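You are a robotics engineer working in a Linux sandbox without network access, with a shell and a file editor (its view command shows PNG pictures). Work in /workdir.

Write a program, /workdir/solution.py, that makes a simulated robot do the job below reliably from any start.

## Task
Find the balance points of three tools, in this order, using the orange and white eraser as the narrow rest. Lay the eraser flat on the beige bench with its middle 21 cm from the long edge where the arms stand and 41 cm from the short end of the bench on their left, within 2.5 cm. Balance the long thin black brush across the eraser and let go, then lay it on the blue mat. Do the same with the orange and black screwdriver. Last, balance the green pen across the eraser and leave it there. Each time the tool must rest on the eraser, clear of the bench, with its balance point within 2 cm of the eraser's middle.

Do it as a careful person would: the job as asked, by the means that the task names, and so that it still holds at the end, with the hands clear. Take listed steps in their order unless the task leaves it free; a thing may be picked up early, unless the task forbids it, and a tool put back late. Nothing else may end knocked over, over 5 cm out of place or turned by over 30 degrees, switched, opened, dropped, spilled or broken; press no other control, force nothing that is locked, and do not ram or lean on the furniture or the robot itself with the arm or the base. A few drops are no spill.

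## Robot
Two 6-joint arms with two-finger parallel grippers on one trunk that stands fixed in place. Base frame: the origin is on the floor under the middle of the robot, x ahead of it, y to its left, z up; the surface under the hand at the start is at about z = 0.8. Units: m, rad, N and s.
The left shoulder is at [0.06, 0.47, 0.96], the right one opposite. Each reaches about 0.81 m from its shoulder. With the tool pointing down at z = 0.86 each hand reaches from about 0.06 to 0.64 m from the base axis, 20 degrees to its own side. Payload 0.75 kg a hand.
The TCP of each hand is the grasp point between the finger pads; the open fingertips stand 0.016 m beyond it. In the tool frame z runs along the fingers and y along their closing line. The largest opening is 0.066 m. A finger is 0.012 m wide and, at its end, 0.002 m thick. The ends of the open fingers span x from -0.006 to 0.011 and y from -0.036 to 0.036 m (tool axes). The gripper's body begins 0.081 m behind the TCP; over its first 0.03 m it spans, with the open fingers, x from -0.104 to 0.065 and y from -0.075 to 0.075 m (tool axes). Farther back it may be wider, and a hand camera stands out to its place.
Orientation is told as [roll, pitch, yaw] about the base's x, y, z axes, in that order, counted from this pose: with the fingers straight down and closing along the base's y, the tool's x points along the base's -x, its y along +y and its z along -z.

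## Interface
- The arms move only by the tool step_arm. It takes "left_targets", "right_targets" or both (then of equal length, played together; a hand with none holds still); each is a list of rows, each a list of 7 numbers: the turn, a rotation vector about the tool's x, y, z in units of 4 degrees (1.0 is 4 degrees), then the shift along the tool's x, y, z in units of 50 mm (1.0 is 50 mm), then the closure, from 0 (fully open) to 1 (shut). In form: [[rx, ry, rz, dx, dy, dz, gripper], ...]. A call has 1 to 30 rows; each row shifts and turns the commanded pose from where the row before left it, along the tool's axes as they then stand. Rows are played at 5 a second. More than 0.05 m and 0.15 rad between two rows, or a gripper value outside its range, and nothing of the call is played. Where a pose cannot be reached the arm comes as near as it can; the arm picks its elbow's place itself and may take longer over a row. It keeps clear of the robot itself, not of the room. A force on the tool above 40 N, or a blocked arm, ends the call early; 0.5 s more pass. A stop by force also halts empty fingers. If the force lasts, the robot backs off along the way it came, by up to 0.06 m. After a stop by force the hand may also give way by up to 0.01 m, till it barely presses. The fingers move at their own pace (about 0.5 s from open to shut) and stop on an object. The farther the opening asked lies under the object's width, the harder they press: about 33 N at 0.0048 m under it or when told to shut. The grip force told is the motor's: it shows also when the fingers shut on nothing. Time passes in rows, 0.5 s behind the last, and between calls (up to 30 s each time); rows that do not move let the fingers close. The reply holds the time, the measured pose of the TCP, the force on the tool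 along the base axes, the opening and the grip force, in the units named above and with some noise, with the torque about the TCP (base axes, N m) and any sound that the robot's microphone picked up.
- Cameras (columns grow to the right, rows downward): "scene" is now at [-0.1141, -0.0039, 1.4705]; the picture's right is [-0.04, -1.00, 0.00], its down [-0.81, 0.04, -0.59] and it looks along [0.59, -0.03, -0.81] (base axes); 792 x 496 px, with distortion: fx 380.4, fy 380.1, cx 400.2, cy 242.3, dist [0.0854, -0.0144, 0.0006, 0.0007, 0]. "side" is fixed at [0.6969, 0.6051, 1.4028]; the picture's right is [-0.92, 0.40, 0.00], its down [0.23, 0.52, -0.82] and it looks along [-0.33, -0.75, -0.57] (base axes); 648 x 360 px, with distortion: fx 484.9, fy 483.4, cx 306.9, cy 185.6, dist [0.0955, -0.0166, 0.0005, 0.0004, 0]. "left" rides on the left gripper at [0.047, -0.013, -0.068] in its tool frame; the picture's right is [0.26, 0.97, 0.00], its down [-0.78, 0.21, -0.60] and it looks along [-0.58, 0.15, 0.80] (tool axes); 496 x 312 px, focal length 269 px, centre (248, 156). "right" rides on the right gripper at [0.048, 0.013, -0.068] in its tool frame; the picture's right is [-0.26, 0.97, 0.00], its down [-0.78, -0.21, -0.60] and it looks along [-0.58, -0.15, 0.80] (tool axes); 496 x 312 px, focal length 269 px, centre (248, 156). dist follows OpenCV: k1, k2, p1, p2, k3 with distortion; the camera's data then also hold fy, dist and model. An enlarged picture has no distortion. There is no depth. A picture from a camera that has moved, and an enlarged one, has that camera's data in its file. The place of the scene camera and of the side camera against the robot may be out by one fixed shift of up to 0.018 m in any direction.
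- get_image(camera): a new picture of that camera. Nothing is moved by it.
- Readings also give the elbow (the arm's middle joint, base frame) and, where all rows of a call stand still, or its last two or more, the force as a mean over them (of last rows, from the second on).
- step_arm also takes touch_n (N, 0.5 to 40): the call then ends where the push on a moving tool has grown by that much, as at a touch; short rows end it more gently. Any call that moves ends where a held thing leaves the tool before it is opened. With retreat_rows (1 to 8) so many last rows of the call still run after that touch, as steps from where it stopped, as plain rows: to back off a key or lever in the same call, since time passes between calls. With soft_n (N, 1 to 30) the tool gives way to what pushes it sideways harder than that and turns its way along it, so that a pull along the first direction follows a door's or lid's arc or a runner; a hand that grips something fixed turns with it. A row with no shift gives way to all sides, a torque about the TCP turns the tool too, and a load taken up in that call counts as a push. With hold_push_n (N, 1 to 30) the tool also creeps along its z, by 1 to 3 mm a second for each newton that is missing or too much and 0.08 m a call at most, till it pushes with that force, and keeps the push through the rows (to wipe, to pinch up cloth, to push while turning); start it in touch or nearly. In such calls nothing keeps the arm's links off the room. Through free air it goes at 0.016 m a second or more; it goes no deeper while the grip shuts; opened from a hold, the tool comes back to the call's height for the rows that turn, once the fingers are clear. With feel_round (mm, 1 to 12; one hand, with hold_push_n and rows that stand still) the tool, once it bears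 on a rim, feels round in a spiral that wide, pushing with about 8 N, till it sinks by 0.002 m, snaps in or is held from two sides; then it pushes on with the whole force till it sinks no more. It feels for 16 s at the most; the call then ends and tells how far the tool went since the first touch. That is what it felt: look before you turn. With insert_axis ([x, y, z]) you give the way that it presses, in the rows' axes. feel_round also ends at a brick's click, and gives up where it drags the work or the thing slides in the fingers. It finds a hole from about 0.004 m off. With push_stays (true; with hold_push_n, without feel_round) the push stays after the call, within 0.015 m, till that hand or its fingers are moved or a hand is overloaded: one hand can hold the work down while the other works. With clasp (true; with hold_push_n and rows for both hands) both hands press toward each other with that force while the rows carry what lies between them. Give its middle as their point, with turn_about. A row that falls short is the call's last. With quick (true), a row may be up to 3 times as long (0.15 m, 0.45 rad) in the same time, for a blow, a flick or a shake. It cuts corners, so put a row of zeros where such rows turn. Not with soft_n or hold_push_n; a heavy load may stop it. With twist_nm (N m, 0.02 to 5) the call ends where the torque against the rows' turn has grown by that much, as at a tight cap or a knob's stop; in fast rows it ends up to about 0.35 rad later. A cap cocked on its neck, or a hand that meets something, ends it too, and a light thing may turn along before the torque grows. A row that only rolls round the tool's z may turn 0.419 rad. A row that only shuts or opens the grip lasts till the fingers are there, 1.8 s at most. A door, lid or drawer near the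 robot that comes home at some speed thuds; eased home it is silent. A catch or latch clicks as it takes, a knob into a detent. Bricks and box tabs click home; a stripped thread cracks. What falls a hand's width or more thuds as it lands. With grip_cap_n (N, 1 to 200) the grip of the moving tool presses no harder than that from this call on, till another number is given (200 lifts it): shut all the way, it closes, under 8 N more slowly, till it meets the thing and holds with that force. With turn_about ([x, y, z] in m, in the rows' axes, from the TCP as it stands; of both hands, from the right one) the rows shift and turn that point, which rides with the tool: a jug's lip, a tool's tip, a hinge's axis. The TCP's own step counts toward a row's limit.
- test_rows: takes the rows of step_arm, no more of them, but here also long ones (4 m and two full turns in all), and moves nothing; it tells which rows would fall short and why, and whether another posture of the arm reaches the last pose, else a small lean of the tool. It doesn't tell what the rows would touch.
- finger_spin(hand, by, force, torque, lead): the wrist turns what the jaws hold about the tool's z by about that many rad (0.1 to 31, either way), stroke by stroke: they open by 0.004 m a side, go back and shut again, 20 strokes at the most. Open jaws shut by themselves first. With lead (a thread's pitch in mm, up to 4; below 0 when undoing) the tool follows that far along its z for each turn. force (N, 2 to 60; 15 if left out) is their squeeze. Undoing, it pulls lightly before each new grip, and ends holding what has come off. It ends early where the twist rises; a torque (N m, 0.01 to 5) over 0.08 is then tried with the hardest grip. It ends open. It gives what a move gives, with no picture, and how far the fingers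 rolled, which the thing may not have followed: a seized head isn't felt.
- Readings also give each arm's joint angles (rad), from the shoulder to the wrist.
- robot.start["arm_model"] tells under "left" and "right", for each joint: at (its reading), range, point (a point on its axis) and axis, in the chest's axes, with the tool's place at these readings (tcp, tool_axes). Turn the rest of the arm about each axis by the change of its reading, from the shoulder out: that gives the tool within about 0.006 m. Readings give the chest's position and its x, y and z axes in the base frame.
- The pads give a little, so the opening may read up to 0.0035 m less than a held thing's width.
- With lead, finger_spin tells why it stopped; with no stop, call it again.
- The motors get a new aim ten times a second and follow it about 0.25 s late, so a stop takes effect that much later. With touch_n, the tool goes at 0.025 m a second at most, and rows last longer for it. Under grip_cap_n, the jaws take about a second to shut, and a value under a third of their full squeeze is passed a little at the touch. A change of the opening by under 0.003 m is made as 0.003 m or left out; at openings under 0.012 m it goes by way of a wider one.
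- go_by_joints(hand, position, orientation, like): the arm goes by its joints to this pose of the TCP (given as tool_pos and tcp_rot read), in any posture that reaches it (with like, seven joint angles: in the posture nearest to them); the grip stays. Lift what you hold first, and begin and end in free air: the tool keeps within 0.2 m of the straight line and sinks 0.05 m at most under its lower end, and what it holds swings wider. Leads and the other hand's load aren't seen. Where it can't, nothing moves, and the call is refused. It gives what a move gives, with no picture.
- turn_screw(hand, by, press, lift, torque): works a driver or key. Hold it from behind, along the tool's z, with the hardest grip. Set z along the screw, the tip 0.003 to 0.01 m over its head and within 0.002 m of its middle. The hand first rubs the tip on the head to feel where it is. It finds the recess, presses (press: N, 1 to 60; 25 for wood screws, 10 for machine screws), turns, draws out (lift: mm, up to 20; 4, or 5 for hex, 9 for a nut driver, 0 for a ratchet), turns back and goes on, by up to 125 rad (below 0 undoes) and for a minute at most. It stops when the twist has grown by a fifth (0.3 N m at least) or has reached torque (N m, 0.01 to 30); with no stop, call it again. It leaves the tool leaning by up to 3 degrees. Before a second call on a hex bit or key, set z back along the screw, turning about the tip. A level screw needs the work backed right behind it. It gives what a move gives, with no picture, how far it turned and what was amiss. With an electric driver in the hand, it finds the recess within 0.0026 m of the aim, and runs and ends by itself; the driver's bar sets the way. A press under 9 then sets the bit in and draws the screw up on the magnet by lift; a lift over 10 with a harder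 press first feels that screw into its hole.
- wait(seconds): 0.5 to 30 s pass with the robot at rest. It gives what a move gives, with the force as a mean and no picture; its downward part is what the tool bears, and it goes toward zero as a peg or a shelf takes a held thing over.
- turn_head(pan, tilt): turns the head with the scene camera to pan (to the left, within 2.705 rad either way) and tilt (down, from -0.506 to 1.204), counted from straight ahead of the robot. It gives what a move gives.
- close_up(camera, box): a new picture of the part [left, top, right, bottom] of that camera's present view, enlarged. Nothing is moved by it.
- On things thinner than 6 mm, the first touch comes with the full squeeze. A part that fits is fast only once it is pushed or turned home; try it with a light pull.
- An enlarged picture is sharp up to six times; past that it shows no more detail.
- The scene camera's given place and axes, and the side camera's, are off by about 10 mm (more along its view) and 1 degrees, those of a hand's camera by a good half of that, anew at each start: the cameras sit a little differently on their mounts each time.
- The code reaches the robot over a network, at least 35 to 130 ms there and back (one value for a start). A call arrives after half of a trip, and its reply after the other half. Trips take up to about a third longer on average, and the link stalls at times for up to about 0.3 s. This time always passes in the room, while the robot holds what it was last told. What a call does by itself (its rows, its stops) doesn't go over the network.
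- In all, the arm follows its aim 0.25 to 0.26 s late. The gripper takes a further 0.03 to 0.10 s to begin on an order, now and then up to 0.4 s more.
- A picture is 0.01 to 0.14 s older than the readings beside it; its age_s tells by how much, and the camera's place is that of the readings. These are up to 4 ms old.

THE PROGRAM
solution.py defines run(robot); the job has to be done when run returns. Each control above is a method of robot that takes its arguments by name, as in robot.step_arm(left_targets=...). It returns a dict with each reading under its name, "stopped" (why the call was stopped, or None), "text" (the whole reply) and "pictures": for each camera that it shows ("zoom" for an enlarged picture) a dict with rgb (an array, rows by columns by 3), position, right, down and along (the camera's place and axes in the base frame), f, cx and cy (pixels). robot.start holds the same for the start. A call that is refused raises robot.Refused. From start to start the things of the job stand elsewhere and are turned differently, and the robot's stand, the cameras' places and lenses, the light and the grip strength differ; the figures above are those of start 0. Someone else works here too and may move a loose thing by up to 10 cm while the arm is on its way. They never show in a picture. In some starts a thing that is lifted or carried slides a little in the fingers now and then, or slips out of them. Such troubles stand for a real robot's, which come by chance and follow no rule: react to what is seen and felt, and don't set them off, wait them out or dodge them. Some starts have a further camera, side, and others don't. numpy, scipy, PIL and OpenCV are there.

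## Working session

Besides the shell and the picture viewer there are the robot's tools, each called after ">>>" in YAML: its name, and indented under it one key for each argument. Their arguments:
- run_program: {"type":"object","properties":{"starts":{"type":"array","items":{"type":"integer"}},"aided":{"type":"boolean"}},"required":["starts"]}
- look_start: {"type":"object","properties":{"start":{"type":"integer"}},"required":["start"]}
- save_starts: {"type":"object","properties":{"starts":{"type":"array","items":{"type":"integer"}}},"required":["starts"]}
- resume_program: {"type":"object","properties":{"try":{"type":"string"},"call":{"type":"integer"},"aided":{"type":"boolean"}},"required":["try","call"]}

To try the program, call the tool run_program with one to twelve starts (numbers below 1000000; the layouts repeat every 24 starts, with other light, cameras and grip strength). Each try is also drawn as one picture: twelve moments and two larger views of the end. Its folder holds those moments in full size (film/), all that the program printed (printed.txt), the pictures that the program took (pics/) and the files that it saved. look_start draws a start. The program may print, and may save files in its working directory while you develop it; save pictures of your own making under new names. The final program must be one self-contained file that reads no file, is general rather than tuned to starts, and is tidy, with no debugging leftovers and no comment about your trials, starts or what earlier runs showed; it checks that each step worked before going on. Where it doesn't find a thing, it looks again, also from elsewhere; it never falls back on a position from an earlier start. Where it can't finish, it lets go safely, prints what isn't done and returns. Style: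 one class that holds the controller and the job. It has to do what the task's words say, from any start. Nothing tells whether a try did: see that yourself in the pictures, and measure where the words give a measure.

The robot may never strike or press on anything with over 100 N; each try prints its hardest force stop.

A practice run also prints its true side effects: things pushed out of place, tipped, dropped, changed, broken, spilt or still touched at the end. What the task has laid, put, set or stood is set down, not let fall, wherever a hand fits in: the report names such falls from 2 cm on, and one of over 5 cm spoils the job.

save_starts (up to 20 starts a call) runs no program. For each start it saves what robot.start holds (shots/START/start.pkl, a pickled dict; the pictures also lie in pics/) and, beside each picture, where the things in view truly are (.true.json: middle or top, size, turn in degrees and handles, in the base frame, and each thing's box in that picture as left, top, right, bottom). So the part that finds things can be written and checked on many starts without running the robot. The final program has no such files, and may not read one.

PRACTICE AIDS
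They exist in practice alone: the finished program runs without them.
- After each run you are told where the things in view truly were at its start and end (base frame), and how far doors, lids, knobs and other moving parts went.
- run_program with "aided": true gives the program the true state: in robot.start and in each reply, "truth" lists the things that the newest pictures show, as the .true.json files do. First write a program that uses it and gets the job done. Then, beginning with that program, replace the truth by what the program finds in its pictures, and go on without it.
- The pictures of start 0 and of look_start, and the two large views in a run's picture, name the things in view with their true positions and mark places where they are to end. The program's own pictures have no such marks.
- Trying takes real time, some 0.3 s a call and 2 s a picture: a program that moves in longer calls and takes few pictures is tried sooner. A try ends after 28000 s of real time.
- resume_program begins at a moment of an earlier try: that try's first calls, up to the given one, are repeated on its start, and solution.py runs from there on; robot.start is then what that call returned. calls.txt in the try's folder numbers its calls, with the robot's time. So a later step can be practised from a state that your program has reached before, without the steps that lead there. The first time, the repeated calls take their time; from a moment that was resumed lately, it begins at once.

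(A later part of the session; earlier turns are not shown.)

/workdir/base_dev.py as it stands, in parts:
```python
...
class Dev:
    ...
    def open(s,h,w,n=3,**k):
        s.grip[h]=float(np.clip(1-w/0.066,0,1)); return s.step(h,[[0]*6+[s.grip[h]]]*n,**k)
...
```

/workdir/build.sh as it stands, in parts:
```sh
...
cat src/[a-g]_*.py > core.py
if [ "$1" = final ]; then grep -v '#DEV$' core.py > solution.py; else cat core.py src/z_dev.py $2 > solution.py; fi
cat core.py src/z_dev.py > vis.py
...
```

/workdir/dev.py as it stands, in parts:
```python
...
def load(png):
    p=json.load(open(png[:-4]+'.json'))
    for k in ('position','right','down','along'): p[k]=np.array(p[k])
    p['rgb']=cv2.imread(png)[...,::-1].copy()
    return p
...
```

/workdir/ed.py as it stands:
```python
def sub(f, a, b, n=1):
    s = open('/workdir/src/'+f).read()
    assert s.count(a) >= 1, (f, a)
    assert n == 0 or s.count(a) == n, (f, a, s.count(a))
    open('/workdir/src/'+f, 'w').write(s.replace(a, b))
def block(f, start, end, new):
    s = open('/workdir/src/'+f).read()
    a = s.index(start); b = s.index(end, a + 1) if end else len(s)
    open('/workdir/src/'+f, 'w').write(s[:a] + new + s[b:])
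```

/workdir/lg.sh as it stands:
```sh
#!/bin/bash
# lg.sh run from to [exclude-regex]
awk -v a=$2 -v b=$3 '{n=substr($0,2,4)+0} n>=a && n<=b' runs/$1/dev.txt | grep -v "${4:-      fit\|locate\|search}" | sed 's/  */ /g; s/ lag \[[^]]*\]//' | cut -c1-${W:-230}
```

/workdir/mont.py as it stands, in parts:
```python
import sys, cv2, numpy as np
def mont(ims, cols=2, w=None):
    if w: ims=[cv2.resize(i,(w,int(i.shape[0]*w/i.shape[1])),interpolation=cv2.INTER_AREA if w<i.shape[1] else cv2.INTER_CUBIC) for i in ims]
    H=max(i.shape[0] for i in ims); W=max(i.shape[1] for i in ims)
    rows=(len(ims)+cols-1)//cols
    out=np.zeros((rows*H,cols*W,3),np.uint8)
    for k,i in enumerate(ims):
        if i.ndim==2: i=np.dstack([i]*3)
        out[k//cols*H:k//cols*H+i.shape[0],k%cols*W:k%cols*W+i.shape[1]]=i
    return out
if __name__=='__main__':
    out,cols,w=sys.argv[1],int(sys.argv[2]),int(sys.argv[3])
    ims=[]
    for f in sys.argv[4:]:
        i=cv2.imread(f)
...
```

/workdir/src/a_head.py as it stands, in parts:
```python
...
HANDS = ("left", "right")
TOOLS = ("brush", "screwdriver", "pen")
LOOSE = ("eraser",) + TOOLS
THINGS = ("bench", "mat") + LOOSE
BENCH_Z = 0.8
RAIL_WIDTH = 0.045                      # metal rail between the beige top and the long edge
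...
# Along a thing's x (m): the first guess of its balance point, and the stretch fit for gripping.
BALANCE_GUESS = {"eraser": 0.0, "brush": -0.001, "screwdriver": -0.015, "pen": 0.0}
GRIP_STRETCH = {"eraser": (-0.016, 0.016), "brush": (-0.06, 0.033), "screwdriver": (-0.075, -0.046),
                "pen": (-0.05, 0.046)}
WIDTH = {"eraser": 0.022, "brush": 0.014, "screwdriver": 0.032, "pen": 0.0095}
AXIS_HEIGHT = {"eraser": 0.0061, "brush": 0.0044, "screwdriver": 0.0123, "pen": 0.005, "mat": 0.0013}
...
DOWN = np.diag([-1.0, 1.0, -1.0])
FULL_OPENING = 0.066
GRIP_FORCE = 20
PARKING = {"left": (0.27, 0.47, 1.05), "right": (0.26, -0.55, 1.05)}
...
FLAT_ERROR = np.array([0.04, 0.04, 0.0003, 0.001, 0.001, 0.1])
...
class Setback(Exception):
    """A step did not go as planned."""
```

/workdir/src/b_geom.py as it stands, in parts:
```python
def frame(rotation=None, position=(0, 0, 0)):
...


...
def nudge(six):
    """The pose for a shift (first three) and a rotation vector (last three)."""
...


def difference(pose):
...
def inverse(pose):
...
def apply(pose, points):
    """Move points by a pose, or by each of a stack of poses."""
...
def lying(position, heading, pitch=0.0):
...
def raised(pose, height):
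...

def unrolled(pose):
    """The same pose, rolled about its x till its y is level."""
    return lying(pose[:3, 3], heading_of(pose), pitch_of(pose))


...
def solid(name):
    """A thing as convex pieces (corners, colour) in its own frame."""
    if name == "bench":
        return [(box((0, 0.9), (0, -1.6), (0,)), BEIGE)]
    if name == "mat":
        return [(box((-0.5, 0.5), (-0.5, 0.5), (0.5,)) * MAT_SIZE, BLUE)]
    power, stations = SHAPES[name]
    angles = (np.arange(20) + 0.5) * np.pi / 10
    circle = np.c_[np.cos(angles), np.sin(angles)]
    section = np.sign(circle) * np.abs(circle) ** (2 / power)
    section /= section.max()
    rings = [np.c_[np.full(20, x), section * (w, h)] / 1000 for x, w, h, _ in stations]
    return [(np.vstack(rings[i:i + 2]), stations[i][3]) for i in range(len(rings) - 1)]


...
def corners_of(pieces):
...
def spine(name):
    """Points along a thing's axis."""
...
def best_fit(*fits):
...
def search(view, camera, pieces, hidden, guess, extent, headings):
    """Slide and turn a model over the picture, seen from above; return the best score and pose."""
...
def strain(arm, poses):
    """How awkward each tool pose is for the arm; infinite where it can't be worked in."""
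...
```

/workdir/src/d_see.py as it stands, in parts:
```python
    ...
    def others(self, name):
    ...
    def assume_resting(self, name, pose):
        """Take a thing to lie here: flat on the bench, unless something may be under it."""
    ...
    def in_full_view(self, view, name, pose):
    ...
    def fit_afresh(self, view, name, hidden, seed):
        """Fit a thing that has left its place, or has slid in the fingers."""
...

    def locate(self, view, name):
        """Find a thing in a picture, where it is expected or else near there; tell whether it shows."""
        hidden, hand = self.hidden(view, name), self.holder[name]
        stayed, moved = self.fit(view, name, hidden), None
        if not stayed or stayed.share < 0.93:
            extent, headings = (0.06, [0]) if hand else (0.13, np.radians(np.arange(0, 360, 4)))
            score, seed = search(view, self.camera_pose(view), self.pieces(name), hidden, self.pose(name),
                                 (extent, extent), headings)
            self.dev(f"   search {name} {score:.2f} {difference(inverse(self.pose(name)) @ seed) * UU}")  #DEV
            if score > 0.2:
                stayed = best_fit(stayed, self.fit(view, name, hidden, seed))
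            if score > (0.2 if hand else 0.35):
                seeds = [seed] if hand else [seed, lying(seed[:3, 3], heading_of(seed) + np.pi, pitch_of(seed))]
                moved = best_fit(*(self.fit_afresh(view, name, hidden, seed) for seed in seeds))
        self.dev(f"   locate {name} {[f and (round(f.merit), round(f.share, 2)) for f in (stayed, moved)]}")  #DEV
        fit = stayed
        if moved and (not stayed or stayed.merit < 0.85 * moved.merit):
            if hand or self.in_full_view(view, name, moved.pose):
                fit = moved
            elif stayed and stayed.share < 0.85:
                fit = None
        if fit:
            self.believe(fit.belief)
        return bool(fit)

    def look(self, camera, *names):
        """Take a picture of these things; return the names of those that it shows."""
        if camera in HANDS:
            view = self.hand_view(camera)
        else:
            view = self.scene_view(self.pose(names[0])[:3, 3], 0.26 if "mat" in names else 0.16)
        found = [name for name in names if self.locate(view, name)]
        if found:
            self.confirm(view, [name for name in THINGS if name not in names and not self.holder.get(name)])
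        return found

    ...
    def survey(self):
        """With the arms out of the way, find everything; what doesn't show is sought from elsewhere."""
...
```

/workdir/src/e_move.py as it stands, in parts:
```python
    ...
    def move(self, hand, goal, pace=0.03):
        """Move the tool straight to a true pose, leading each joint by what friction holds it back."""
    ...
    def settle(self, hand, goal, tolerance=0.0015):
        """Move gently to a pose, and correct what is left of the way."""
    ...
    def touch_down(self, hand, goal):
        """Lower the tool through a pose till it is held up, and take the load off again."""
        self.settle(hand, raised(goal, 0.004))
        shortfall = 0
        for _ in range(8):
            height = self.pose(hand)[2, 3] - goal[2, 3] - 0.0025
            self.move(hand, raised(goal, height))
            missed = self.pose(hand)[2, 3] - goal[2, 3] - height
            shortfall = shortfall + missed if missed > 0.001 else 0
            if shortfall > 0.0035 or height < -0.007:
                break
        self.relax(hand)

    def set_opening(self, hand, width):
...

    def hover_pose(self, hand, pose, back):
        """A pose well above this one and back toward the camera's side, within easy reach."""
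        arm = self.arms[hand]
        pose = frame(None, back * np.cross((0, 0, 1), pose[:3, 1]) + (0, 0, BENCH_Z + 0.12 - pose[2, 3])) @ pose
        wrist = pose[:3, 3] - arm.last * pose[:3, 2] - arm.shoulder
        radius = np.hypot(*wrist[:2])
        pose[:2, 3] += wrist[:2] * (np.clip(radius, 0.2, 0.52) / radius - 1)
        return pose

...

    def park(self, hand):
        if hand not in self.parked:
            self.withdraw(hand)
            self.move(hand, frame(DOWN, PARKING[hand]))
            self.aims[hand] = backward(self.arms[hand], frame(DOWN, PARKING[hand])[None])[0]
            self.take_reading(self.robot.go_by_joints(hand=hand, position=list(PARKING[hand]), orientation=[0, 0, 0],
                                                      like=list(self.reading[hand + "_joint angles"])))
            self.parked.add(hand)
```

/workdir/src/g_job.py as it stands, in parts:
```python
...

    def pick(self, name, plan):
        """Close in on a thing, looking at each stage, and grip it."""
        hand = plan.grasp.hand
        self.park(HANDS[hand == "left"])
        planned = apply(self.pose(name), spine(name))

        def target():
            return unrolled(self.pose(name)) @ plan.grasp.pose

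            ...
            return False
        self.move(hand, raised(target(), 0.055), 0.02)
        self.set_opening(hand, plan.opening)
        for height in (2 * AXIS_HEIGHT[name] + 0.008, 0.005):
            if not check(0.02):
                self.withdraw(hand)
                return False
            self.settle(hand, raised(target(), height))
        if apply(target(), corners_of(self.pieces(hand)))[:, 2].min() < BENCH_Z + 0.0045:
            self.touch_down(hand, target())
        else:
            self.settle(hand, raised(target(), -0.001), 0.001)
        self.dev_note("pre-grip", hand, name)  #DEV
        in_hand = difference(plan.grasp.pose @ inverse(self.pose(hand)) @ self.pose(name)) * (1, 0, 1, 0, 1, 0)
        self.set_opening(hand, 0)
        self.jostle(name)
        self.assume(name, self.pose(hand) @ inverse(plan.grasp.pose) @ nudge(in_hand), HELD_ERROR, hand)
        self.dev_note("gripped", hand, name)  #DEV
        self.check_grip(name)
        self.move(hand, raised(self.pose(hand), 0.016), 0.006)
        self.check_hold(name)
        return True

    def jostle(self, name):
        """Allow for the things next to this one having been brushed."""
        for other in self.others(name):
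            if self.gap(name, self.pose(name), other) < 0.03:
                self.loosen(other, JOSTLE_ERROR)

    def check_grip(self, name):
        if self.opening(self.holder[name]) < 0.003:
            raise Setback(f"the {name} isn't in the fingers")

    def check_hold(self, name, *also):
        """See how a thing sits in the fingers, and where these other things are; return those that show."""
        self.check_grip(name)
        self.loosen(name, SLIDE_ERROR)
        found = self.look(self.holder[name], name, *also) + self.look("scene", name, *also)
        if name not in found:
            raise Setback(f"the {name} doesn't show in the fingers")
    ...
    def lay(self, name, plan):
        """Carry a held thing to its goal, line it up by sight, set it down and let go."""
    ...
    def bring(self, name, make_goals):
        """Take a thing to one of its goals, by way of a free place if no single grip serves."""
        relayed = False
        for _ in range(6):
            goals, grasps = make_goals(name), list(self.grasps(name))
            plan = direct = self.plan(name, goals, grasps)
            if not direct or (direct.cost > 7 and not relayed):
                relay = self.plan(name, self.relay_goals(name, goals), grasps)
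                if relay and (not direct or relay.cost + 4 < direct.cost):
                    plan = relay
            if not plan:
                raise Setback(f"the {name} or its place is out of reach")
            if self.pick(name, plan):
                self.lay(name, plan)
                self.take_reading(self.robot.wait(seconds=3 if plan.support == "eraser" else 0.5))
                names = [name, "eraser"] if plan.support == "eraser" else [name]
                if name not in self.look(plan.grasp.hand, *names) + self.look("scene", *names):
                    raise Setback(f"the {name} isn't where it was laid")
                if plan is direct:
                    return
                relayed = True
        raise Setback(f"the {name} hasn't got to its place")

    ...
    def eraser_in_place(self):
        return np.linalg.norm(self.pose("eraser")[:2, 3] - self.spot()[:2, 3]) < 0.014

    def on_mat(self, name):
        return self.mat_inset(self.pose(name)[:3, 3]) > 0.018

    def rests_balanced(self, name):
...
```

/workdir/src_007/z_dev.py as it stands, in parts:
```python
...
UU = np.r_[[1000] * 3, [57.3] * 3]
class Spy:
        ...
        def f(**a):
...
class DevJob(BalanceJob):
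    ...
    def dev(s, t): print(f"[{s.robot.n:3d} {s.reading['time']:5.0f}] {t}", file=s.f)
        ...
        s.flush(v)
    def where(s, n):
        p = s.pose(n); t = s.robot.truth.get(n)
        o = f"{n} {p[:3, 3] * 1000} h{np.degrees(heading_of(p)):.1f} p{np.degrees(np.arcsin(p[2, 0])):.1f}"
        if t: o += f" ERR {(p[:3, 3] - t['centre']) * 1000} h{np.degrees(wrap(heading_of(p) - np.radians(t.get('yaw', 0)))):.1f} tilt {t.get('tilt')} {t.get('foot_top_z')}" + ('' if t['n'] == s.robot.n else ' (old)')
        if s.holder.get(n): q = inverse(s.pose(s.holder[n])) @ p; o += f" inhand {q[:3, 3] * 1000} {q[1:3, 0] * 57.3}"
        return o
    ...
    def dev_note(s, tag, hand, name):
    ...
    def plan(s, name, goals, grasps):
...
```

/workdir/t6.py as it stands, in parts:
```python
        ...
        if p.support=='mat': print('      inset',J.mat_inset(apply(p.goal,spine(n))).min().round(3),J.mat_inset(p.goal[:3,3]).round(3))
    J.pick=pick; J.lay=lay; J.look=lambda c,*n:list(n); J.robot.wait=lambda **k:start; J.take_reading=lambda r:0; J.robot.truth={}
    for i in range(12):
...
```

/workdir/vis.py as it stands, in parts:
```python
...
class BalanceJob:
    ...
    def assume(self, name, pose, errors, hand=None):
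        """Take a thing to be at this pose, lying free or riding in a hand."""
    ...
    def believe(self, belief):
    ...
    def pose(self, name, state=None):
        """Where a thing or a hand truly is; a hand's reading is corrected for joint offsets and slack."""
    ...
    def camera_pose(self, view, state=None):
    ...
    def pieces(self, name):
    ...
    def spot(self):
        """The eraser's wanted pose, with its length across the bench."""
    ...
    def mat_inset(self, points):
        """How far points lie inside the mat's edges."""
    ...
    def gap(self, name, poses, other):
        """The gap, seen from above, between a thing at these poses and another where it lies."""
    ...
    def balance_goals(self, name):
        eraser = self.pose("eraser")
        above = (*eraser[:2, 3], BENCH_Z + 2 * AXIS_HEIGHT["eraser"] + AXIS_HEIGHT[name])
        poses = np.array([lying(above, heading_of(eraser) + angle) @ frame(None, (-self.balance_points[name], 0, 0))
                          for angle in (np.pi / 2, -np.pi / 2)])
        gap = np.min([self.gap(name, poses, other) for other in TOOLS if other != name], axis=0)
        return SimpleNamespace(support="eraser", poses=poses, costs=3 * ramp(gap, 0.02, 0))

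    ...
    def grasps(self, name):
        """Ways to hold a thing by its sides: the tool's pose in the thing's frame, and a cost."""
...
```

View /workdir/pics/m.png

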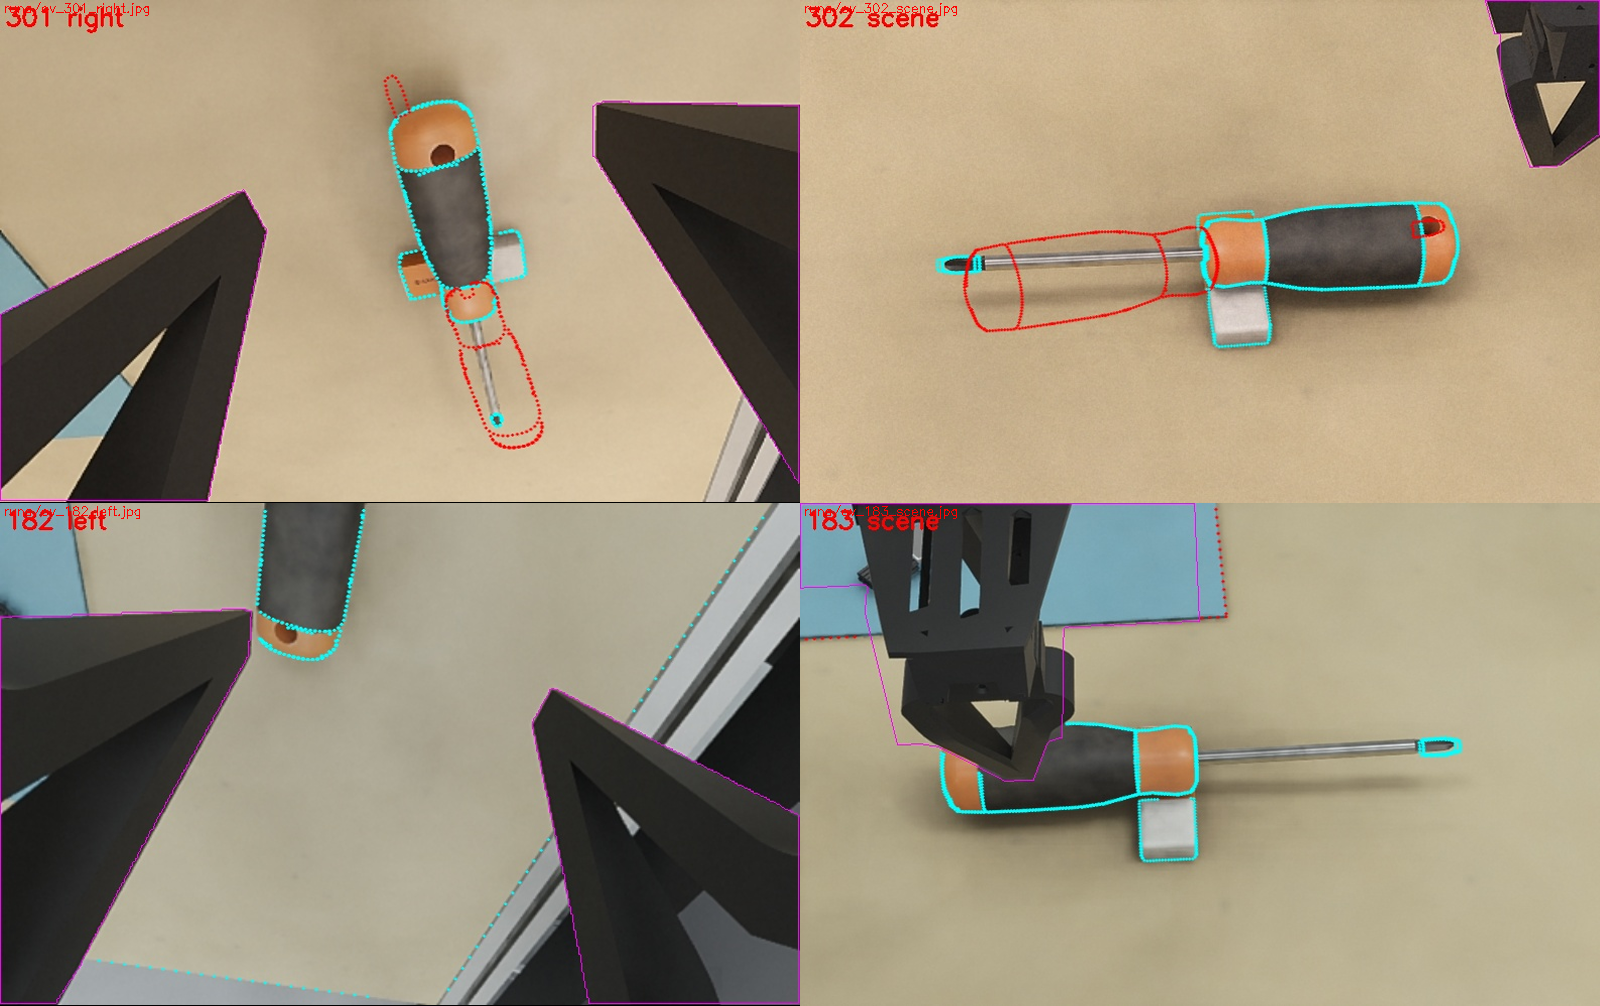

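```bash
cd /workdir && python3 - <<'EOF'
from ed import *
sub('a_head.py', '"brush": (-0.06, 0.033)', '"brush": (-0.06, 0.026)')
sub('a_head.py', 'LOOSE = ("eraser",) + TOOLS\n', 'LOOSE = ("eraser",) + TOOLS\nFLAT_SIDED = ("eraser", "brush")\n')
sub('b_geom.py', '''def unrolled(pose):''', '''def on_edge(name, pose):
    return name in FLAT_SIDED and abs(pose[2, 1]) > 0.7


def unrolled(pose):''')
sub('a_head.py', 'FULL_OPENING = 0.066\n', 'QUARTER_ROLL = np.array([[1.0, 0, 0, 0], [0, 0, -1, 0], [0, 1, 0, 0], [0, 0, 0, 1]])\nFULL_OPENING = 0.066\n')
sub('d_see.py', '''        if name == "mat":
            self.assume(name, flat, FLAT_ERROR)''', '''        if on_edge(name, pose):
            flat = raised(flat, WIDTH[name] / 2 - AXIS_HEIGHT[name]) @ QUARTER_ROLL
        if name == "mat":
            self.assume(name, flat, FLAT_ERROR)''')
block('d_see.py', '    def locate(self', '    def look(self', '''    def locate(self, view, name):
        """Find a thing in a picture, where it is expected or else near there; tell whether it shows."""
        hidden, held = self.hidden(view, name), self.holder[name]
        fit, moved = self.fit(view, name, hidden), None
        if not fit or fit.share < 0.93:
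            widely = view.camera == "scene" and not held
            headings = np.arange(0, 360, 4) if widely else (0,) if held else (0, -4, 4, -8, 8)
            score, seed = search(view, self.camera_pose(view), self.pieces(name), hidden, self.pose(name),
                                 [0.13 if widely else 0.06] * 2, np.radians(headings))
            self.dev(f"   search {name} {score:.2f} {difference(inverse(self.pose(name)) @ seed) * UU}")  #DEV
            if score > 0.2:
                fit = best_fit(fit, self.fit(view, name, hidden, seed))
            if score > (0.2 if held else 0.35):
                seeds = [seed, seed @ QUARTER_ROLL] if name in FLAT_SIDED and not held else [seed]
                moved = best_fit(*(self.fit_afresh(view, name, hidden, seed) for seed in seeds))
        self.dev(f"   locate {name} {[f and (round(f.merit), round(float(f.share), 2), bool(on_edge(name, f.pose))) for f in (fit, moved)]}")  #DEV
        needed = 0.5 if held or (fit and self.in_full_view(view, name, fit.pose)) else 0.7
        if moved and (not fit or fit.merit < 0.8 * moved.merit):
            certain = self.in_full_view(view, name, moved.pose) and (view.camera == "scene" or moved.share > 0.85)
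            fit, needed = (moved, 0.5) if held or certain else (fit, 0.85)
        if not fit or fit.share < needed:
            return False
        self.believe(fit.belief)
        self.dev_dump(view, name, hidden)  #DEV
        return True

''')
block('e_move.py', '    def hover_pose(', '    def park(', '''    def hover(self, hand, pose, name=None):
        """Stand the hand upright, facing as this pose does: above it, or where its camera overlooks a thing."""
        ahead, shoulder = np.cross(pose[:3, 1], (0, 0, 1))[:2], self.arms[hand].shoulder[:2]
        reach = (self.pose(name)[:2, 3] - 0.08 * ahead if name else pose[:2, 3]) - shoulder
        place = shoulder + reach * np.clip(np.hypot(*reach), 0.2, 0.52) / np.hypot(*reach)
        self.move(hand, lying((*place, BENCH_Z + 0.12), np.arctan2(ahead[1], ahead[0])) @ frame(DOWN))

    def withdraw(self, hand):
        """Lift the empty hand straight out from among the things."""
        if self.pose(hand)[2, 3] < BENCH_Z + 0.1:
            self.move(hand, raised(self.pose(hand), 0.04), 0.01)
            self.hover(hand, self.pose(hand))
        self.set_opening(hand, FULL_OPENING)

''')
block('g_job.py', '    def pick(self', '        if apply(target(), corners_of', '''    def approach(self, name, grasp, opening):
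        """Close in to just above a thing, looking at each stage; tell whether it has stayed where it was."""
        hand, expected = grasp.hand, self.pose(name)

        def has_stayed(allowed):
            if not (self.look(hand, name) or self.look("scene", name)):
                raise Setback(f"the {name} isn't where it was")
            shift = np.abs(apply(self.pose(name), spine(name)) - apply(expected, spine(name))).max()
            return shift < allowed and on_edge(name, self.pose(name)) == on_edge(name, expected)

        self.park(HANDS[hand == "left"])
        self.withdraw(hand)
        self.hover(hand, unrolled(expected) @ grasp.pose, name)
        if not has_stayed(0.012):
            return False
        self.move(hand, raised(unrolled(self.pose(name)) @ grasp.pose, 0.055), 0.02)
        self.set_opening(hand, opening)
        if not has_stayed(0.02):
            return False
        self.settle(hand, raised(unrolled(self.pose(name)) @ grasp.pose, 2 * AXIS_HEIGHT[name] + 0.008), 0.003)
        return has_stayed(0.02)

    def pick(self, name, plan):
        """Grip a thing that the hand stands over, and lift it a little."""
        hand, target = plan.grasp.hand, unrolled(self.pose(name)) @ plan.grasp.pose
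''')
sub('g_job.py', '''        if apply(target(), corners_of(self.pieces(hand)))[:, 2].min() < BENCH_Z + 0.0045:
            self.touch_down(hand, target())
        else:
            self.settle(hand, raised(target(), -0.001), 0.001)
''', '''        if apply(target, corners_of(self.pieces(hand)))[:, 2].min() < BENCH_Z + 0.0045:
            self.touch_down(hand, target)
        else:
            self.settle(hand, raised(target, -0.001))
''')
sub('g_job.py', '''        self.check_hold(name)
        return True
''', '''        self.check_hold(name)

    def roll_flat(self, name):
        """Roll over a thing that stands on its narrow side, by drawing the fingertips across its top."""
        stands = unrolled(self.pose(name))
        grasp = min(self.grasps(name), key=lambda it: it.cost + strain(self.arms[it.hand], stands[None] @ it.pose)[0])
        pushes = [frame(None, side * WIDTH[name] * stands[:3, 1] - (0, 0, 0.004)) for side in (-1, 1)]
        push = max(pushes, key=lambda it: min(self.gap(name, it @ stands, other) for other in self.others(name)))
        if self.approach(name, grasp, FULL_OPENING):
            top = raised(unrolled(self.pose(name)) @ grasp.pose, AXIS_HEIGHT[name] + WIDTH[name] / 2)
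            self.move(grasp.hand, raised(top, 0.01))
            self.set_opening(grasp.hand, 0)
            self.touch_down(grasp.hand, top)
            self.dev_note("on top", grasp.hand, name)  #DEV
            self.move(grasp.hand, push @ self.pose(grasp.hand), 0.003)
            self.dev_note("rolled", grasp.hand, name)  #DEV
            self.assume_resting(name, push @ stands)
            self.survey()
''')
sub('g_job.py', '''            if self.pick(name, plan):
                self.lay(name, plan)
''', '''            if on_edge(name, self.pose(name)):
                self.roll_flat(name)
            elif self.approach(name, plan.grasp, plan.opening):
                self.pick(name, plan)
                self.lay(name, plan)
                self.hover(plan.grasp.hand, self.pose(plan.grasp.hand), name)
''')
sub('g_job.py', 'for _ in range(6):\n            goals', 'for _ in range(8):\n            goals')
sub('g_job.py', '''        return np.linalg.norm(self.pose("eraser")[:2, 3] - self.spot()[:2, 3]) < 0.014
''', '''        eraser = self.pose("eraser")
        return np.linalg.norm(eraser[:2, 3] - self.spot()[:2, 3]) < 0.014 and not on_edge("eraser", eraser)
''')
sub('g_job.py', '''        return self.mat_inset(self.pose(name)[:3, 3]) > 0.018
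''', '''        return self.mat_inset(self.pose(name)[:3, 3]) > 0.018 and not on_edge(name, self.pose(name))
''')
sub('z_dev.py', '''    def where(s, n):''', '''    def dev_dump(s, v, name, hidden):
        with open('fits.pkl', 'ab') as f: pickle.dump((v.n, v.camera, name, s.holder[name], inverse(s.camera_pose(v)) @ s.pose(name) @ nudge(s.state[s.blocks['flaw']]), v.lens.f, v.lens.centre, cv2.imencode('.png', np.uint8(hidden))[1]), f)
    def where(s, n):''')
sub('z_dev.py', '''p{np.degrees(np.arcsin(p[2, 0])):.1f}"
''', '''p{np.degrees(np.arcsin(p[2, 0])):.1f}" + (' EDGE' if on_edge(n, p) else '')
''')
EOF
sed -i 's/J.pick=pick;/J.pick=pick; J.approach=lambda *a:True; J.hover=lambda *a:0;/' t6.py
cat > x_res.py <<'EOF'
DevJob.NOTES=True
_init=DevJob.__init__
def _i(s,r):
    st=dict(r.start); st['pictures']=dict(st.get('pictures',{}))
    for c in ('scene','left','right'):
        if c not in st['pictures']: st['pictures'][c]=r.get_image(camera=c)['pictures'][c]
    if 'arm_model' not in st: st['arm_model']=ARM_MODEL
    class RR:
        start=st; Refused=r.Refused
        def __getattr__(s,k): return getattr(r,k)
    _init(s,RR()); s.balanced=set(DONE)
DevJob.__init__=_i
EOF
python3 -c "
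import pickle;print('ARM_MODEL =',pickle.load(open('shots/0/start.pkl','rb'))['arm_model'])" >> x_res.py
(cat x_res.py; echo "DONE=['brush']; MAX_STEPS=1") > x_tmp.py; ./build.sh dev x_tmp.py; sed -n 158,166p runs/008_start1/calls.txt | cut -c1-100
```

```text
1438 solution.py
158 169.9 s step_arm
159 172.2 s step_arm
160 175.8 s step_arm
161 176.6 s go_by_joints
162 176.7 s close_up
163 177.0 s close_up
164 177.3 s close_up
165 177.6 s close_up
166 177.8 s close_up
```

>>> resume_program:
  try: "008_start1"
  call: 161
  aided: true

```text
start 1: the program ran to its end; ended at 269 s after 88 calls; force stops 0; side effects: flux brush tipped; picture: runs/009_start1/film.png
truly, at the start (base frame, m): eraser middle [0.348, -0.079, 0.806], turned 180.0 degrees; test bench top [0.61, -0.6, 0.8], turned 180.0 degrees; flux brush middle [0.36, 0.01, 0.804], turned 180.0 degrees; rework mat top [0.624, -0.1, 0.802], turned 153.0 degrees; cross screwdriver middle [0.4, 0.247, 0.815], turned 180.0 degrees; pen middle [0.277, -0.381, 0.805], turned 180.0 degrees; rework mat middle [0.624, -0.1, 0.801], turned 153.0 degrees
truly, at the end (base frame, m): eraser middle [0.42, -0.149, 0.806], turned 180.0 degrees; test bench top [0.61, -0.6, 0.8], turned 180.0 degrees; flux brush middle [0.539, -0.044, 0.807], turned -132.0 degrees; rework mat top [0.624, -0.1, 0.802], turned 153.0 degrees; cross screwdriver middle [0.4, 0.247, 0.815], turned 180.0 degrees; pen middle [0.277, -0.381, 0.805], turned 180.0 degrees; small board tray middle [0.612, -0.525, 0.832], turned 180.0 degrees
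Not done: the screwdriver hasn't been balanced; the screwdriver isn't on the mat; the pen isn't balanced.
```

```bash
cd /workdir && W=235 ./lg.sh 009_start1 14 88 "fit \|search" | awk 'NR<=75'
```

```text
[ 14 189] locate brush [None, (107, 0.93, True)]
[ 14 189] look right brush [ 465.1 -156.8 807.5] h-98.3 p-1.0 EDGE ERR [ 3.1 0.2 -2.5] h0.7 tilt 90 [0.8, 0.82]
[ 14 189] plan brush->mat cost 5.5 right at [27.9 0. 13.4] way -1.0 tilt 25 open 42 goal [562.9 -45.3 807.1] h-146 q [[1.93, -2.57, 1.54, 1.52], [0.88, -0.08, 0.77, 0.18]] (0.1s)
[ 15 191] move right by [-5.8 1. 0. ] err [0.2 0.9 0. ] [-0.1 0.2 -0.3] tips 104.0 F[-14.4, -9.7, -2.0] w66.0
[ 16 191] locate brush [(123, 0.94, True), None]
[ 16 191] look right brush [ 465.4 -156.8 807.4] h-98.4 p-0.9 EDGE ERR [ 3.4 0.2 -2.6] h0.6 tilt 90 [0.8, 0.82]
[ 17 193] move right by [ 12.3 82.2 -45.7] err [-0. 0.3 -1.6] [-0.3 -0. 0. ] tips 56.1 F[-17.8, -14.7, -1.4] w66.0
[ 18 193] locate brush [(134, 0.95, True), None]
[ 18 193] look right brush [ 466. -155.6 808. ] h-98.5 p-0.4 EDGE ERR [ 4. 1.4 -2. ] h0.5 tilt 90 [0.8, 0.82]
[ 19 195] move right by [ 1.4 -0.7 -34.7] err [ 0.2 0. -0.9] [ 0.1 -0.1 -0.1] tips 19.4 F[3.6, 1.7, 5.5] w66.0
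[ 20 195] locate brush [(162, 0.9, True), (170, 0.91, True)]
[ 20 195] look right brush [ 465.5 -156.8 810.4] h-98.4 p0.2 EDGE ERR [3.5 0.2 0.4] h0.6 tilt 90 [0.8, 0.82]
[ 21 197] move right by [-1. -1.2 7.6] err [ 0.1 -0.3 -1.7] [-0.1 0.4 0.1] tips 25.6 F[-1.2, -1.9, -9.1] w66.0
[ 23 201] move right by [-0.2 -0.5 -5.8] err [-0.3 -0.1 -1.5] [ 0. 0.1 -0.1] tips 19.9 F[0.0, 1.1, 3.6] w0.0
[ 24 202] move right by [0.3 0.1 1.5] err [-1.1 -0.7 -1.8] [-0.1 0.3 -0.1] tips 19.6 F[-7.9, -7.5, -2.0] w0.0
[ 25 202] move right by [1.1 0.7 1.8] err [-0.2 0.4 -0.4] [-0.1 0.1 -0.1] tips 21.0 F[5.8, 2.9, -3.5] w0.0
[ 26 204] move right by [ 0.2 -0.4 -2.5] err [0. 0.7 0.3] [ 0.1 -0.2 -0.1] tips 18.9 F[11.0, 8.6, 0.6] w0.0
[ 27 204] move right by [-0. -0.7 -2.5] err [-0.5 0.2 0.4] [-0.1 -0. 0. ] tips 16.8 F[-2.0, 0.0, 5.3] w0.0
[ 28 206] move right by [ 0.5 -0.2 -2.5] err [-0.3 0.2 2.5] [ 0. -0. 0.] tips 16.8 F[-9.8, -5.2, 9.1] w0.0
[ 29 207] move right by [ 0.3 -0.2 -2.5] err [-0.1 0.3 2.5] [ 0. -0. 0.] tips 16.8 F[-9.5, -6.1, 10.9] w0.0
[ 31 208] on top right w0.0 g10.3 tips 16.7 F[9.1, 6.8, 2.6] brush [ 465.5 -156.8 810.4] h-98.4 p0.2 EDGE ERR [2.5 0.2 0.4] h0.6 tilt 90 [0.8, 0.82] TRUE [0.463, -0.157, 0.81] -99.0 eraser [0.42, -0.149, 0.806] 180.0
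[ 32 210] move right by [13.9 -2. -4. ] err [-0.2 -0.4 -1.1] [-0.2 0.2 0. ] tips 11.6 F[-17.7, -12.6, 0.5] w0.0
[ 33 210] rolled right w0.0 g10.2 tips 11.6 F[-17.7, -12.6, 0.5] brush [ 465.5 -156.8 810.4] h-98.4 p0.2 EDGE ERR [-0.5 1.2 3.4] h14.6 tilt 178 [0.799, 0.814] TRUE [0.466, -0.158, 0.807] -113.0 eraser [0.42, -0.149, 0.806] 180.0
[ 33 210] SURVEY
[ 34 211] move right by [ 0. 0. 40.] err [ 0.2 -0.3 -2.8] [-0.2 0.2 0.1] tips 48.8 F[-1.2, -1.4, -9.2] w0.0
[ 35 212] move right by [-3.8 -2.9 55.2] err [0.6 0.5 2.7] [ 0.4 -0.3 0. ] tips 106.7 F[2.4, 1.9, -6.7] w0.0
[ 37 218] move right by [-216.4 -392.5 127.1] err [-0.5 1.4 0.9] [-0.3 0.2 -0.2] tips 234.7 F[1.9, 0.1, -9.2] w65.7
[ 39 219] locate pen [(134, 0.73, False), (132, 0.73, False)]
[ 39 219] look scene pen [ 282.9 -382.3 804.9] h-179.9 p0.2 ERR [ 5.9 -1.3 -0.1] h0.1 tilt 0 [0.8, 0.81]
[ 40 219] locate screwdriver [(316, 0.86, False), (316, 0.86, False)]
[ 40 219] look scene screwdriver [398.3 246.5 812.8] h-179.9 p-3.6 ERR [-1.7 -0.5 -2.2] h0.1 tilt 0 [0.8, 0.831]
[ 41 219] locate brush [(190, 0.72, False), (222, 0.78, False)]
[ 41 219] look scene brush [ 468.1 -156.3 807. ] h-113.4 p-0.6 ERR [2.1 1.7 0. ] h-0.4 tilt 178 [0.799, 0.814]
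[ 42 219] locate eraser [(114, 0.84, False), (112, 0.84, False)]
[ 42 219] look scene eraser [ 422.5 -148.2 806.5] h-179.5 p-0.2 ERR [2.5 0.8 0.5] h0.5 tilt 0 [0.8, 0.812]
[ 43 219] locate mat [(138, 0.97, False), None]
[ 43 219] look scene mat [626.4 -97.2 801. ] h153.5 p-0.0 ERR [2.4 2.8 0. ] h0.5 tilt 0 [0.8, 0.803] (old)
[ 43 219] bench [254. 258.6 800. ] h0.4 p0.0 ERR [-1. -1.4 0. ] h0.4 tilt 0 None
[ 43 219] plan brush->mat cost 5.2 right at [27.9 0. 13.4] way -1.0 tilt 25 open 34 goal [541.3 -43.7 806.9] h-131 q [[1.62, 0.52, 0.53, -1.05], [0.99, 0.09, 0.72, -0.21]] (0.1s)
[ 44 225] move right by [ 171.5 323.1 -130.8] err [ 0.1 0.1 -2.1] [0. 0. 0.] tips 101.9 F[-14.2, -10.3, -2.6] w65.7
[ 45 225] locate brush [(140, 0.98, False), None]
[ 45 225] look right brush [ 469. -156.7 806.6] h-112.3 p-2.0 ERR [ 3. 1.3 -0.4] h0.7 tilt 178 [0.799, 0.814]
[ 46 227] move right by [ 22. 46.9 -44.5] err [ 1.2 -0.2 0.1] [-0.1 0.2 -0.2] tips 56.3 F[3.7, 1.7, 7.0] w65.7
[ 48 229] locate brush [(97, 0.9, False), (120, 0.95, True)]
[ 48 229] look right brush [ 469. -156.8 806.7] h-112.2 p-2.1 ERR [ 3. 1.2 -0.3] h0.8 tilt 178 [0.799, 0.814]
[ 49 231] move right by [ -0.6 0.5 -36.4] err [ 1.1 -0.2 0.5] [ 0.2 0. -0.1] tips 18.5 F[2.6, 1.4, 6.1] w33.6
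[ 50 231] locate brush [(112, 0.82, False), (134, 0.88, True)]
[ 50 231] look right brush [ 469.1 -157. 806.8] h-112.2 p-2.0 ERR [ 3.1 1. -0.2] h0.8 tilt 178 [0.799, 0.814]
[ 51 233] move right by [ -1.1 0.1 -13.1] err [-0.8 -0.1 -0.2] [ 0.2 -0.1 0.3] tips 5.3 F[3.0, 1.1, 5.6] w33.6
[ 52 234] move right by [ 0.8 0.1 -2.5] err [-1.1 -0.5 -0.7] [-0.3 0.1 -0.2] tips 2.0 F[-14.2, -5.3, 3.1] w33.6
[ 53 235] move right by [ 1.1 0.5 -2.5] err [1. 0.1 1.9] [-0. -0.1 0.4] tips 1.5 F[-14.2, -9.3, 7.3] w33.3
[ 54 236] move right by [-1. -0.1 -2.5] err [1.7 0.2 2.4] [ 0.3 -0.2 -0.3] tips 1.4 F[2.3, -1.3, 10.6] w33.6
[ 56 237] pre-grip right w33.6 g0.1 tips 1.3 F[1.9, 0.3, 0.8] brush [ 469.1 -157. 806.8] h-112.2 p-2.0 ERR [ 3.1 1. -0.2] h0.8 tilt 178 [0.799, 0.814] TRUE [0.466, -0.158, 0.807] -113.0 eraser [0.42, -0.149, 0.806] 180.0
[ 58 239] gripped right w13.2 g18.5 tips 1.4 F[-6.5, -1.8, 1.3] brush [ 468.4 -156.3 806.8] h-111.9 p-1.8 ERR [ 2.4 0.7 -0.2] h2.1 tilt 178 [0.799, 0.815] inhand [-18.9 0. 23.6] [ 0. -24.4] TRUE [0.466, -0.157, 0.807] -114.0 eraser [0.
[ 59 240] move right by [ 0. 0. 16.] err [-0.1 -0.8 -2.8] [-0.3 0.5 -0.1] tips 14.7 F[-1.7, 0.3, -10.0] w13.2
[ 60 240] locate brush [(86, 0.77, False), (38, 0.58, False)]
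[ 60 240] look right brush [ 469.1 -155.8 820.2] h-112.5 p-2.0 ERR [4.1 2.2 0.2] h0.5 tilt 178 [0.812, 0.827] inhand [-19.6 -0.4 23.8] [ 0.9 -23.7]
[ 61 240] locate brush [(82, 0.65, False), (84, 0.66, False)]
[ 61 240] look scene brush [ 468.5 -157. 820.7] h-112.5 p-2.4 ERR [3.5 1. 0.7] h0.5 tilt 178 [0.812, 0.827] inhand [-19.5 -0.4 23.5] [ 1. -23.4]
[ 62 242] move right by [ 0.2 0.5 11.9] err [ 0.5 -0.6 1.2] [ 0.3 -0.1 -0.2] tips 28.2 F[-1.3, -0.2, -9.1] w13.2
[ 63 245] move right by [ 64.7 118.7 -1.2] err [-0.3 -1.2 -2.6] [-0. 0.2 -0.1] tips 24.4 F[-18.7, -16.5, 0.6] w13.2
[ 64 245] locate brush [(113, 0.9, False), (110, 0.89, False)]
[ 64 245] locate mat [None, None]
[ 64 245] look right brush [541.1 -44.8 828.5] h-131.4 p0.6 ERR [4.1 1.2 0.5] h0.6 tilt 179 [0.822, 0.833] inhand [-19.5 -0.5 23.7] [ 1. -23.8]
[ 64 245] look right MISSED mat [627. -97.3 800.9] h153.6 p-0.0 ERR [ 3. 2.7 -0.1] h0.6 tilt 0 [0.8, 0.803]
[ 65 245] locate brush [(77, 0.97, False), None]
[ 65 245] locate mat [(66, 0.99, False), None]
[ 65 245] look scene brush [540.7 -45.1 827.3] h-131.5 p0.8 ERR [ 2.7 0.9 -0.7] h0.5 tilt 179 [0.822, 0.833] inhand [-19.5 -0.5 23.7] [ 1. -23.8]
[ 65 245] look scene mat [627.2 -97. 800.9] h153.6 p-0.0 ERR [ 3.2 3. -0.1] h0.6 tilt 0 [0.8, 0.803]
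[ 66 247] move right by [ 1.3 1.3 -16.8] err [-1.4 0.6 -1.6] [-0.1 0.1 0.3] tips 4.9 F[4.6, 2.6, 5.5] w13.2
[ 67 248] move right by [ 1.4 -0.6 1.6] err [-1.1 0.5 -0.2] [-0.1 0.4 -0.2] tips 6.3 F[-18.3, -15.0, 1.4] w13.2
[ 68 249] move right by [ 1.1 -0.5 -2.5] err [-0.4 0.4 0.6] [ 0.1 -0.3 -0.5] tips 4.4 F[4.5, 3.7, 4.2] w13.2
[ 69 250] move right by [ 0.4 -0.4 -2.5] err [0. 0.4 1.7] [-0. -0.1 0.3] tips 3.6 F[-18.8, -14.8, 5.2] w13.2
[ 70 251] move right by [-0. -0.4 -2.5] err [0.5 0.7 2.5] [-0. -0.2 0.3] tips 3.6 F[-3.8, -2.3, 9.3] w13.2
[ 72 252] set right w13.2 g18.4 tips 3.4 F[14.4, 11.5, 4.8] brush [542.7 -43. 807.9] h-131.8 p-0.3 ERR [ 3.7 1. -0.1] h0.2 tilt 180 [0.803, 0.814] inhand [-19.5 -0.5 23.7] [ 1. -23.8] TRUE [0.539, -0.044, 0.808] -132.0 eraser [0.42, -0
```

```bash
cd /workdir && ls runs/009_start1/pics | grep "zoom.png" | tr '\n' ' '; ls runs/008_start1/pics | grep "zoom.png" | head -20 | tr '\n' ' '; python3 - <<'EOF'
import cv2, numpy as np
from mont import mont
ims=[]
for f in ['runs/008_start1/ov_127_scene.jpg','runs/008_start1/pics/127_zoom.png','runs/008_start1/pics/164_zoom.png','runs/009_start1/pics/041_zoom.png','runs/009_start1/pics/202_zoom.png']:
    i=cv2.imread(f)
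    if i is None: print('no',f); continue
    h,w=i.shape[:2]; i=i[h//2-100:h//2+100, w//2-260:w//2+260]
    ims.append(cv2.resize(np.uint8(255*(i/255.)**0.55),None,fx=1.6,fy=1.6,interpolation=cv2.INTER_CUBIC))
cv2.imwrite('pics/m.png',mont(ims,2))
EOF
```

```text
196_zoom.png 197_zoom.png 198_zoom.png 199_zoom.png 200_zoom.png 201_zoom.png 202_zoom.png 203_zoom.png 233_zoom.png 234_zoom.png 235_zoom.png 236_zoom.png 237_zoom.png 257_zoom.png 261_zoom.png 281_zoom.png 009_zoom.png 010_zoom.png 011_zoom.png 012_zoom.png 013_zoom.png 014_zoom.png 015_zoom.png 016_zoom.png 035_zoom.png 036_zoom.png 037_zoom.png 038_zoom.png 039_zoom.png 061_zoom.png 066_zoom.png 091_zoom.png 112_zoom.png 117_zoom.png 125_zoom.png 148_zoom.png no runs/008_start1/pics/127_zoom.png
no runs/008_start1/pics/164_zoom.png
no runs/009_start1/pics/041_zoom.png[ WARN:0@0.013] global loadsave.cpp:275 findDecoder imread_('runs/008_start1/pics/127_zoom.png'): can't open/read file: check file path/integrity
[ WARN:0@0.013] global loadsave.cpp:275 findDecoder imread_('runs/008_start1/pics/164_zoom.png'): can't open/read file: check file path/integrity
[ WARN:0@0.013] global loadsave.cpp:275 findDecoder imread_('runs/009_start1/pics/041_zoom.png'): can't open/read file: check file path/integrity
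```

View /workdir/pics/m.png

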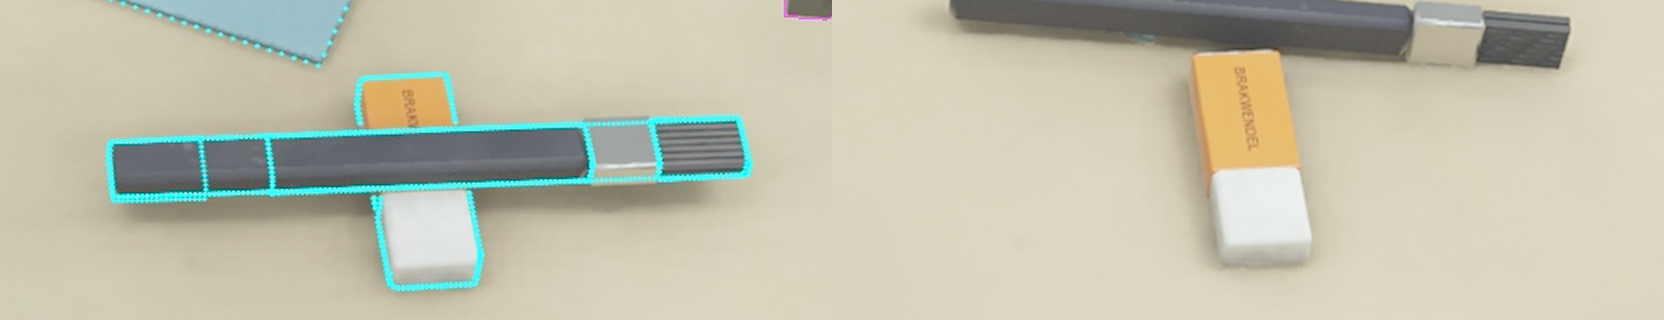

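```bash
cd /workdir && python3 - <<'EOF'
from ed import *
sub('d_see.py', '''            if score > (0.2 if held else 0.35):
''', '''            if score > (0.2 if held else 0.35) and (not fit or fit.share < 0.85):
''')
sub('d_see.py', '''        needed = 0.5 if held or (fit and self.in_full_view(view, name, fit.pose)) else 0.7
        if moved and (not fit or fit.merit < 0.8 * moved.merit):
            certain = self.in_full_view(view, name, moved.pose) and (view.camera == "scene" or moved.share > 0.85)
            fit, needed = (moved, 0.5) if held or certain else (fit, 0.85)
        if not fit or fit.share < needed:
            return False
        self.believe(fit.belief)
        self.dev_dump(view, name, hidden)  #DEV
        return True
''', '''        if moved and (not fit or fit.merit < 0.8 * moved.merit):
            fit, sure = moved, self.in_full_view(view, name, moved.pose) and (widely or moved.share > 0.85)
        else:
            sure = fit and (fit.share > 0.7 or self.in_full_view(view, name, fit.pose))
        if not fit or not (sure or held):
            return False
        self.believe(fit.belief)
        self.dev_dump(view, name, hidden)  #DEV
        return True
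''')
sub('d_see.py', '''        fit, moved = self.fit(view, name, hidden), None
        if not fit or fit.share < 0.93:
            widely = view.camera == "scene" and not held
''', '''        widely = view.camera == "scene" and not held
        fit, moved = self.fit(view, name, hidden), None
        if not fit or fit.share < 0.93:
''')
sub('a_head.py', '"screwdriver": -0.015', '"screwdriver": -0.017')
sub('z_dev.py', "v.lens.centre, cv2.imencode('.png', np.uint8(hidden))[1]), f)", "v.lens.centre, cv2.imencode('.png', np.uint8(hidden))[1], cv2.imencode('.png', np.uint8(v.rgb))[1] if name in ('screwdriver', 'pen') and s.NOTES else None), f)")
sub('g_job.py', '''            goals, grasps = make_goals(name), list(self.grasps(name))
''', '''            if on_edge(name, self.pose(name)):
                self.roll_flat(name)
                continue
            goals, grasps = make_goals(name), list(self.grasps(name))
''')
sub('g_job.py', '''            if on_edge(name, self.pose(name)):
                self.roll_flat(name)
            elif self.approach(''', '''            if self.approach(''')
EOF
./build.sh dev x_notes.py; cat t5.py | head -70
```

```text
1426 solution.py
import vis,numpy as np,sys
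src=open('t4.py').read()
def mk(k,e,ph,dz):
    def solid(name):
        power, stations = vis.SHAPES[name]
        a = (np.arange(24) + 0.5) * np.pi / 12
        c = np.c_[np.cos(a), np.sin(a)]
        sec = c*(1+e*np.cos(k*(a-ph)))[:,None]
        rings = [np.c_[np.full(24, x), (sec if i<12 else c) * (w, h)+(0,dz)] / 1000 for i,(x, w, h, _) in enumerate(stations)]
        return [(np.vstack(rings[i:i + 2]), stations[i][3]) for i in range(len(rings) - 1)]
    return solid
a,b=src.split("for power in map(float,sys.argv[2:]):")
b=b.replace("    for d in D:\n        v,p0","    for i in range(len(P)):\n        a=np.zeros(n); a[3*i+1]=1; a[3*i+2]=-1; H+=1e3*np.outer(a,a); g-=1e3*a*(a@P.ravel())\n    for d in D:\n        v,p0").replace("in(0,5)","in(5,)")
sys.argv=['','screwdriver']
exec(a+"for cfg in [(3,0,0,0),(3,.04,np.pi/2,-.6),(3,.08,np.pi/2,-1.2),(3,-.04,np.pi/2,.6),(6,.02,0,0),(6,-.02,0,0),(4,-.04,0,0)]:\n  power=2; solid=mk(*cfg); print(cfg)"+b)
```

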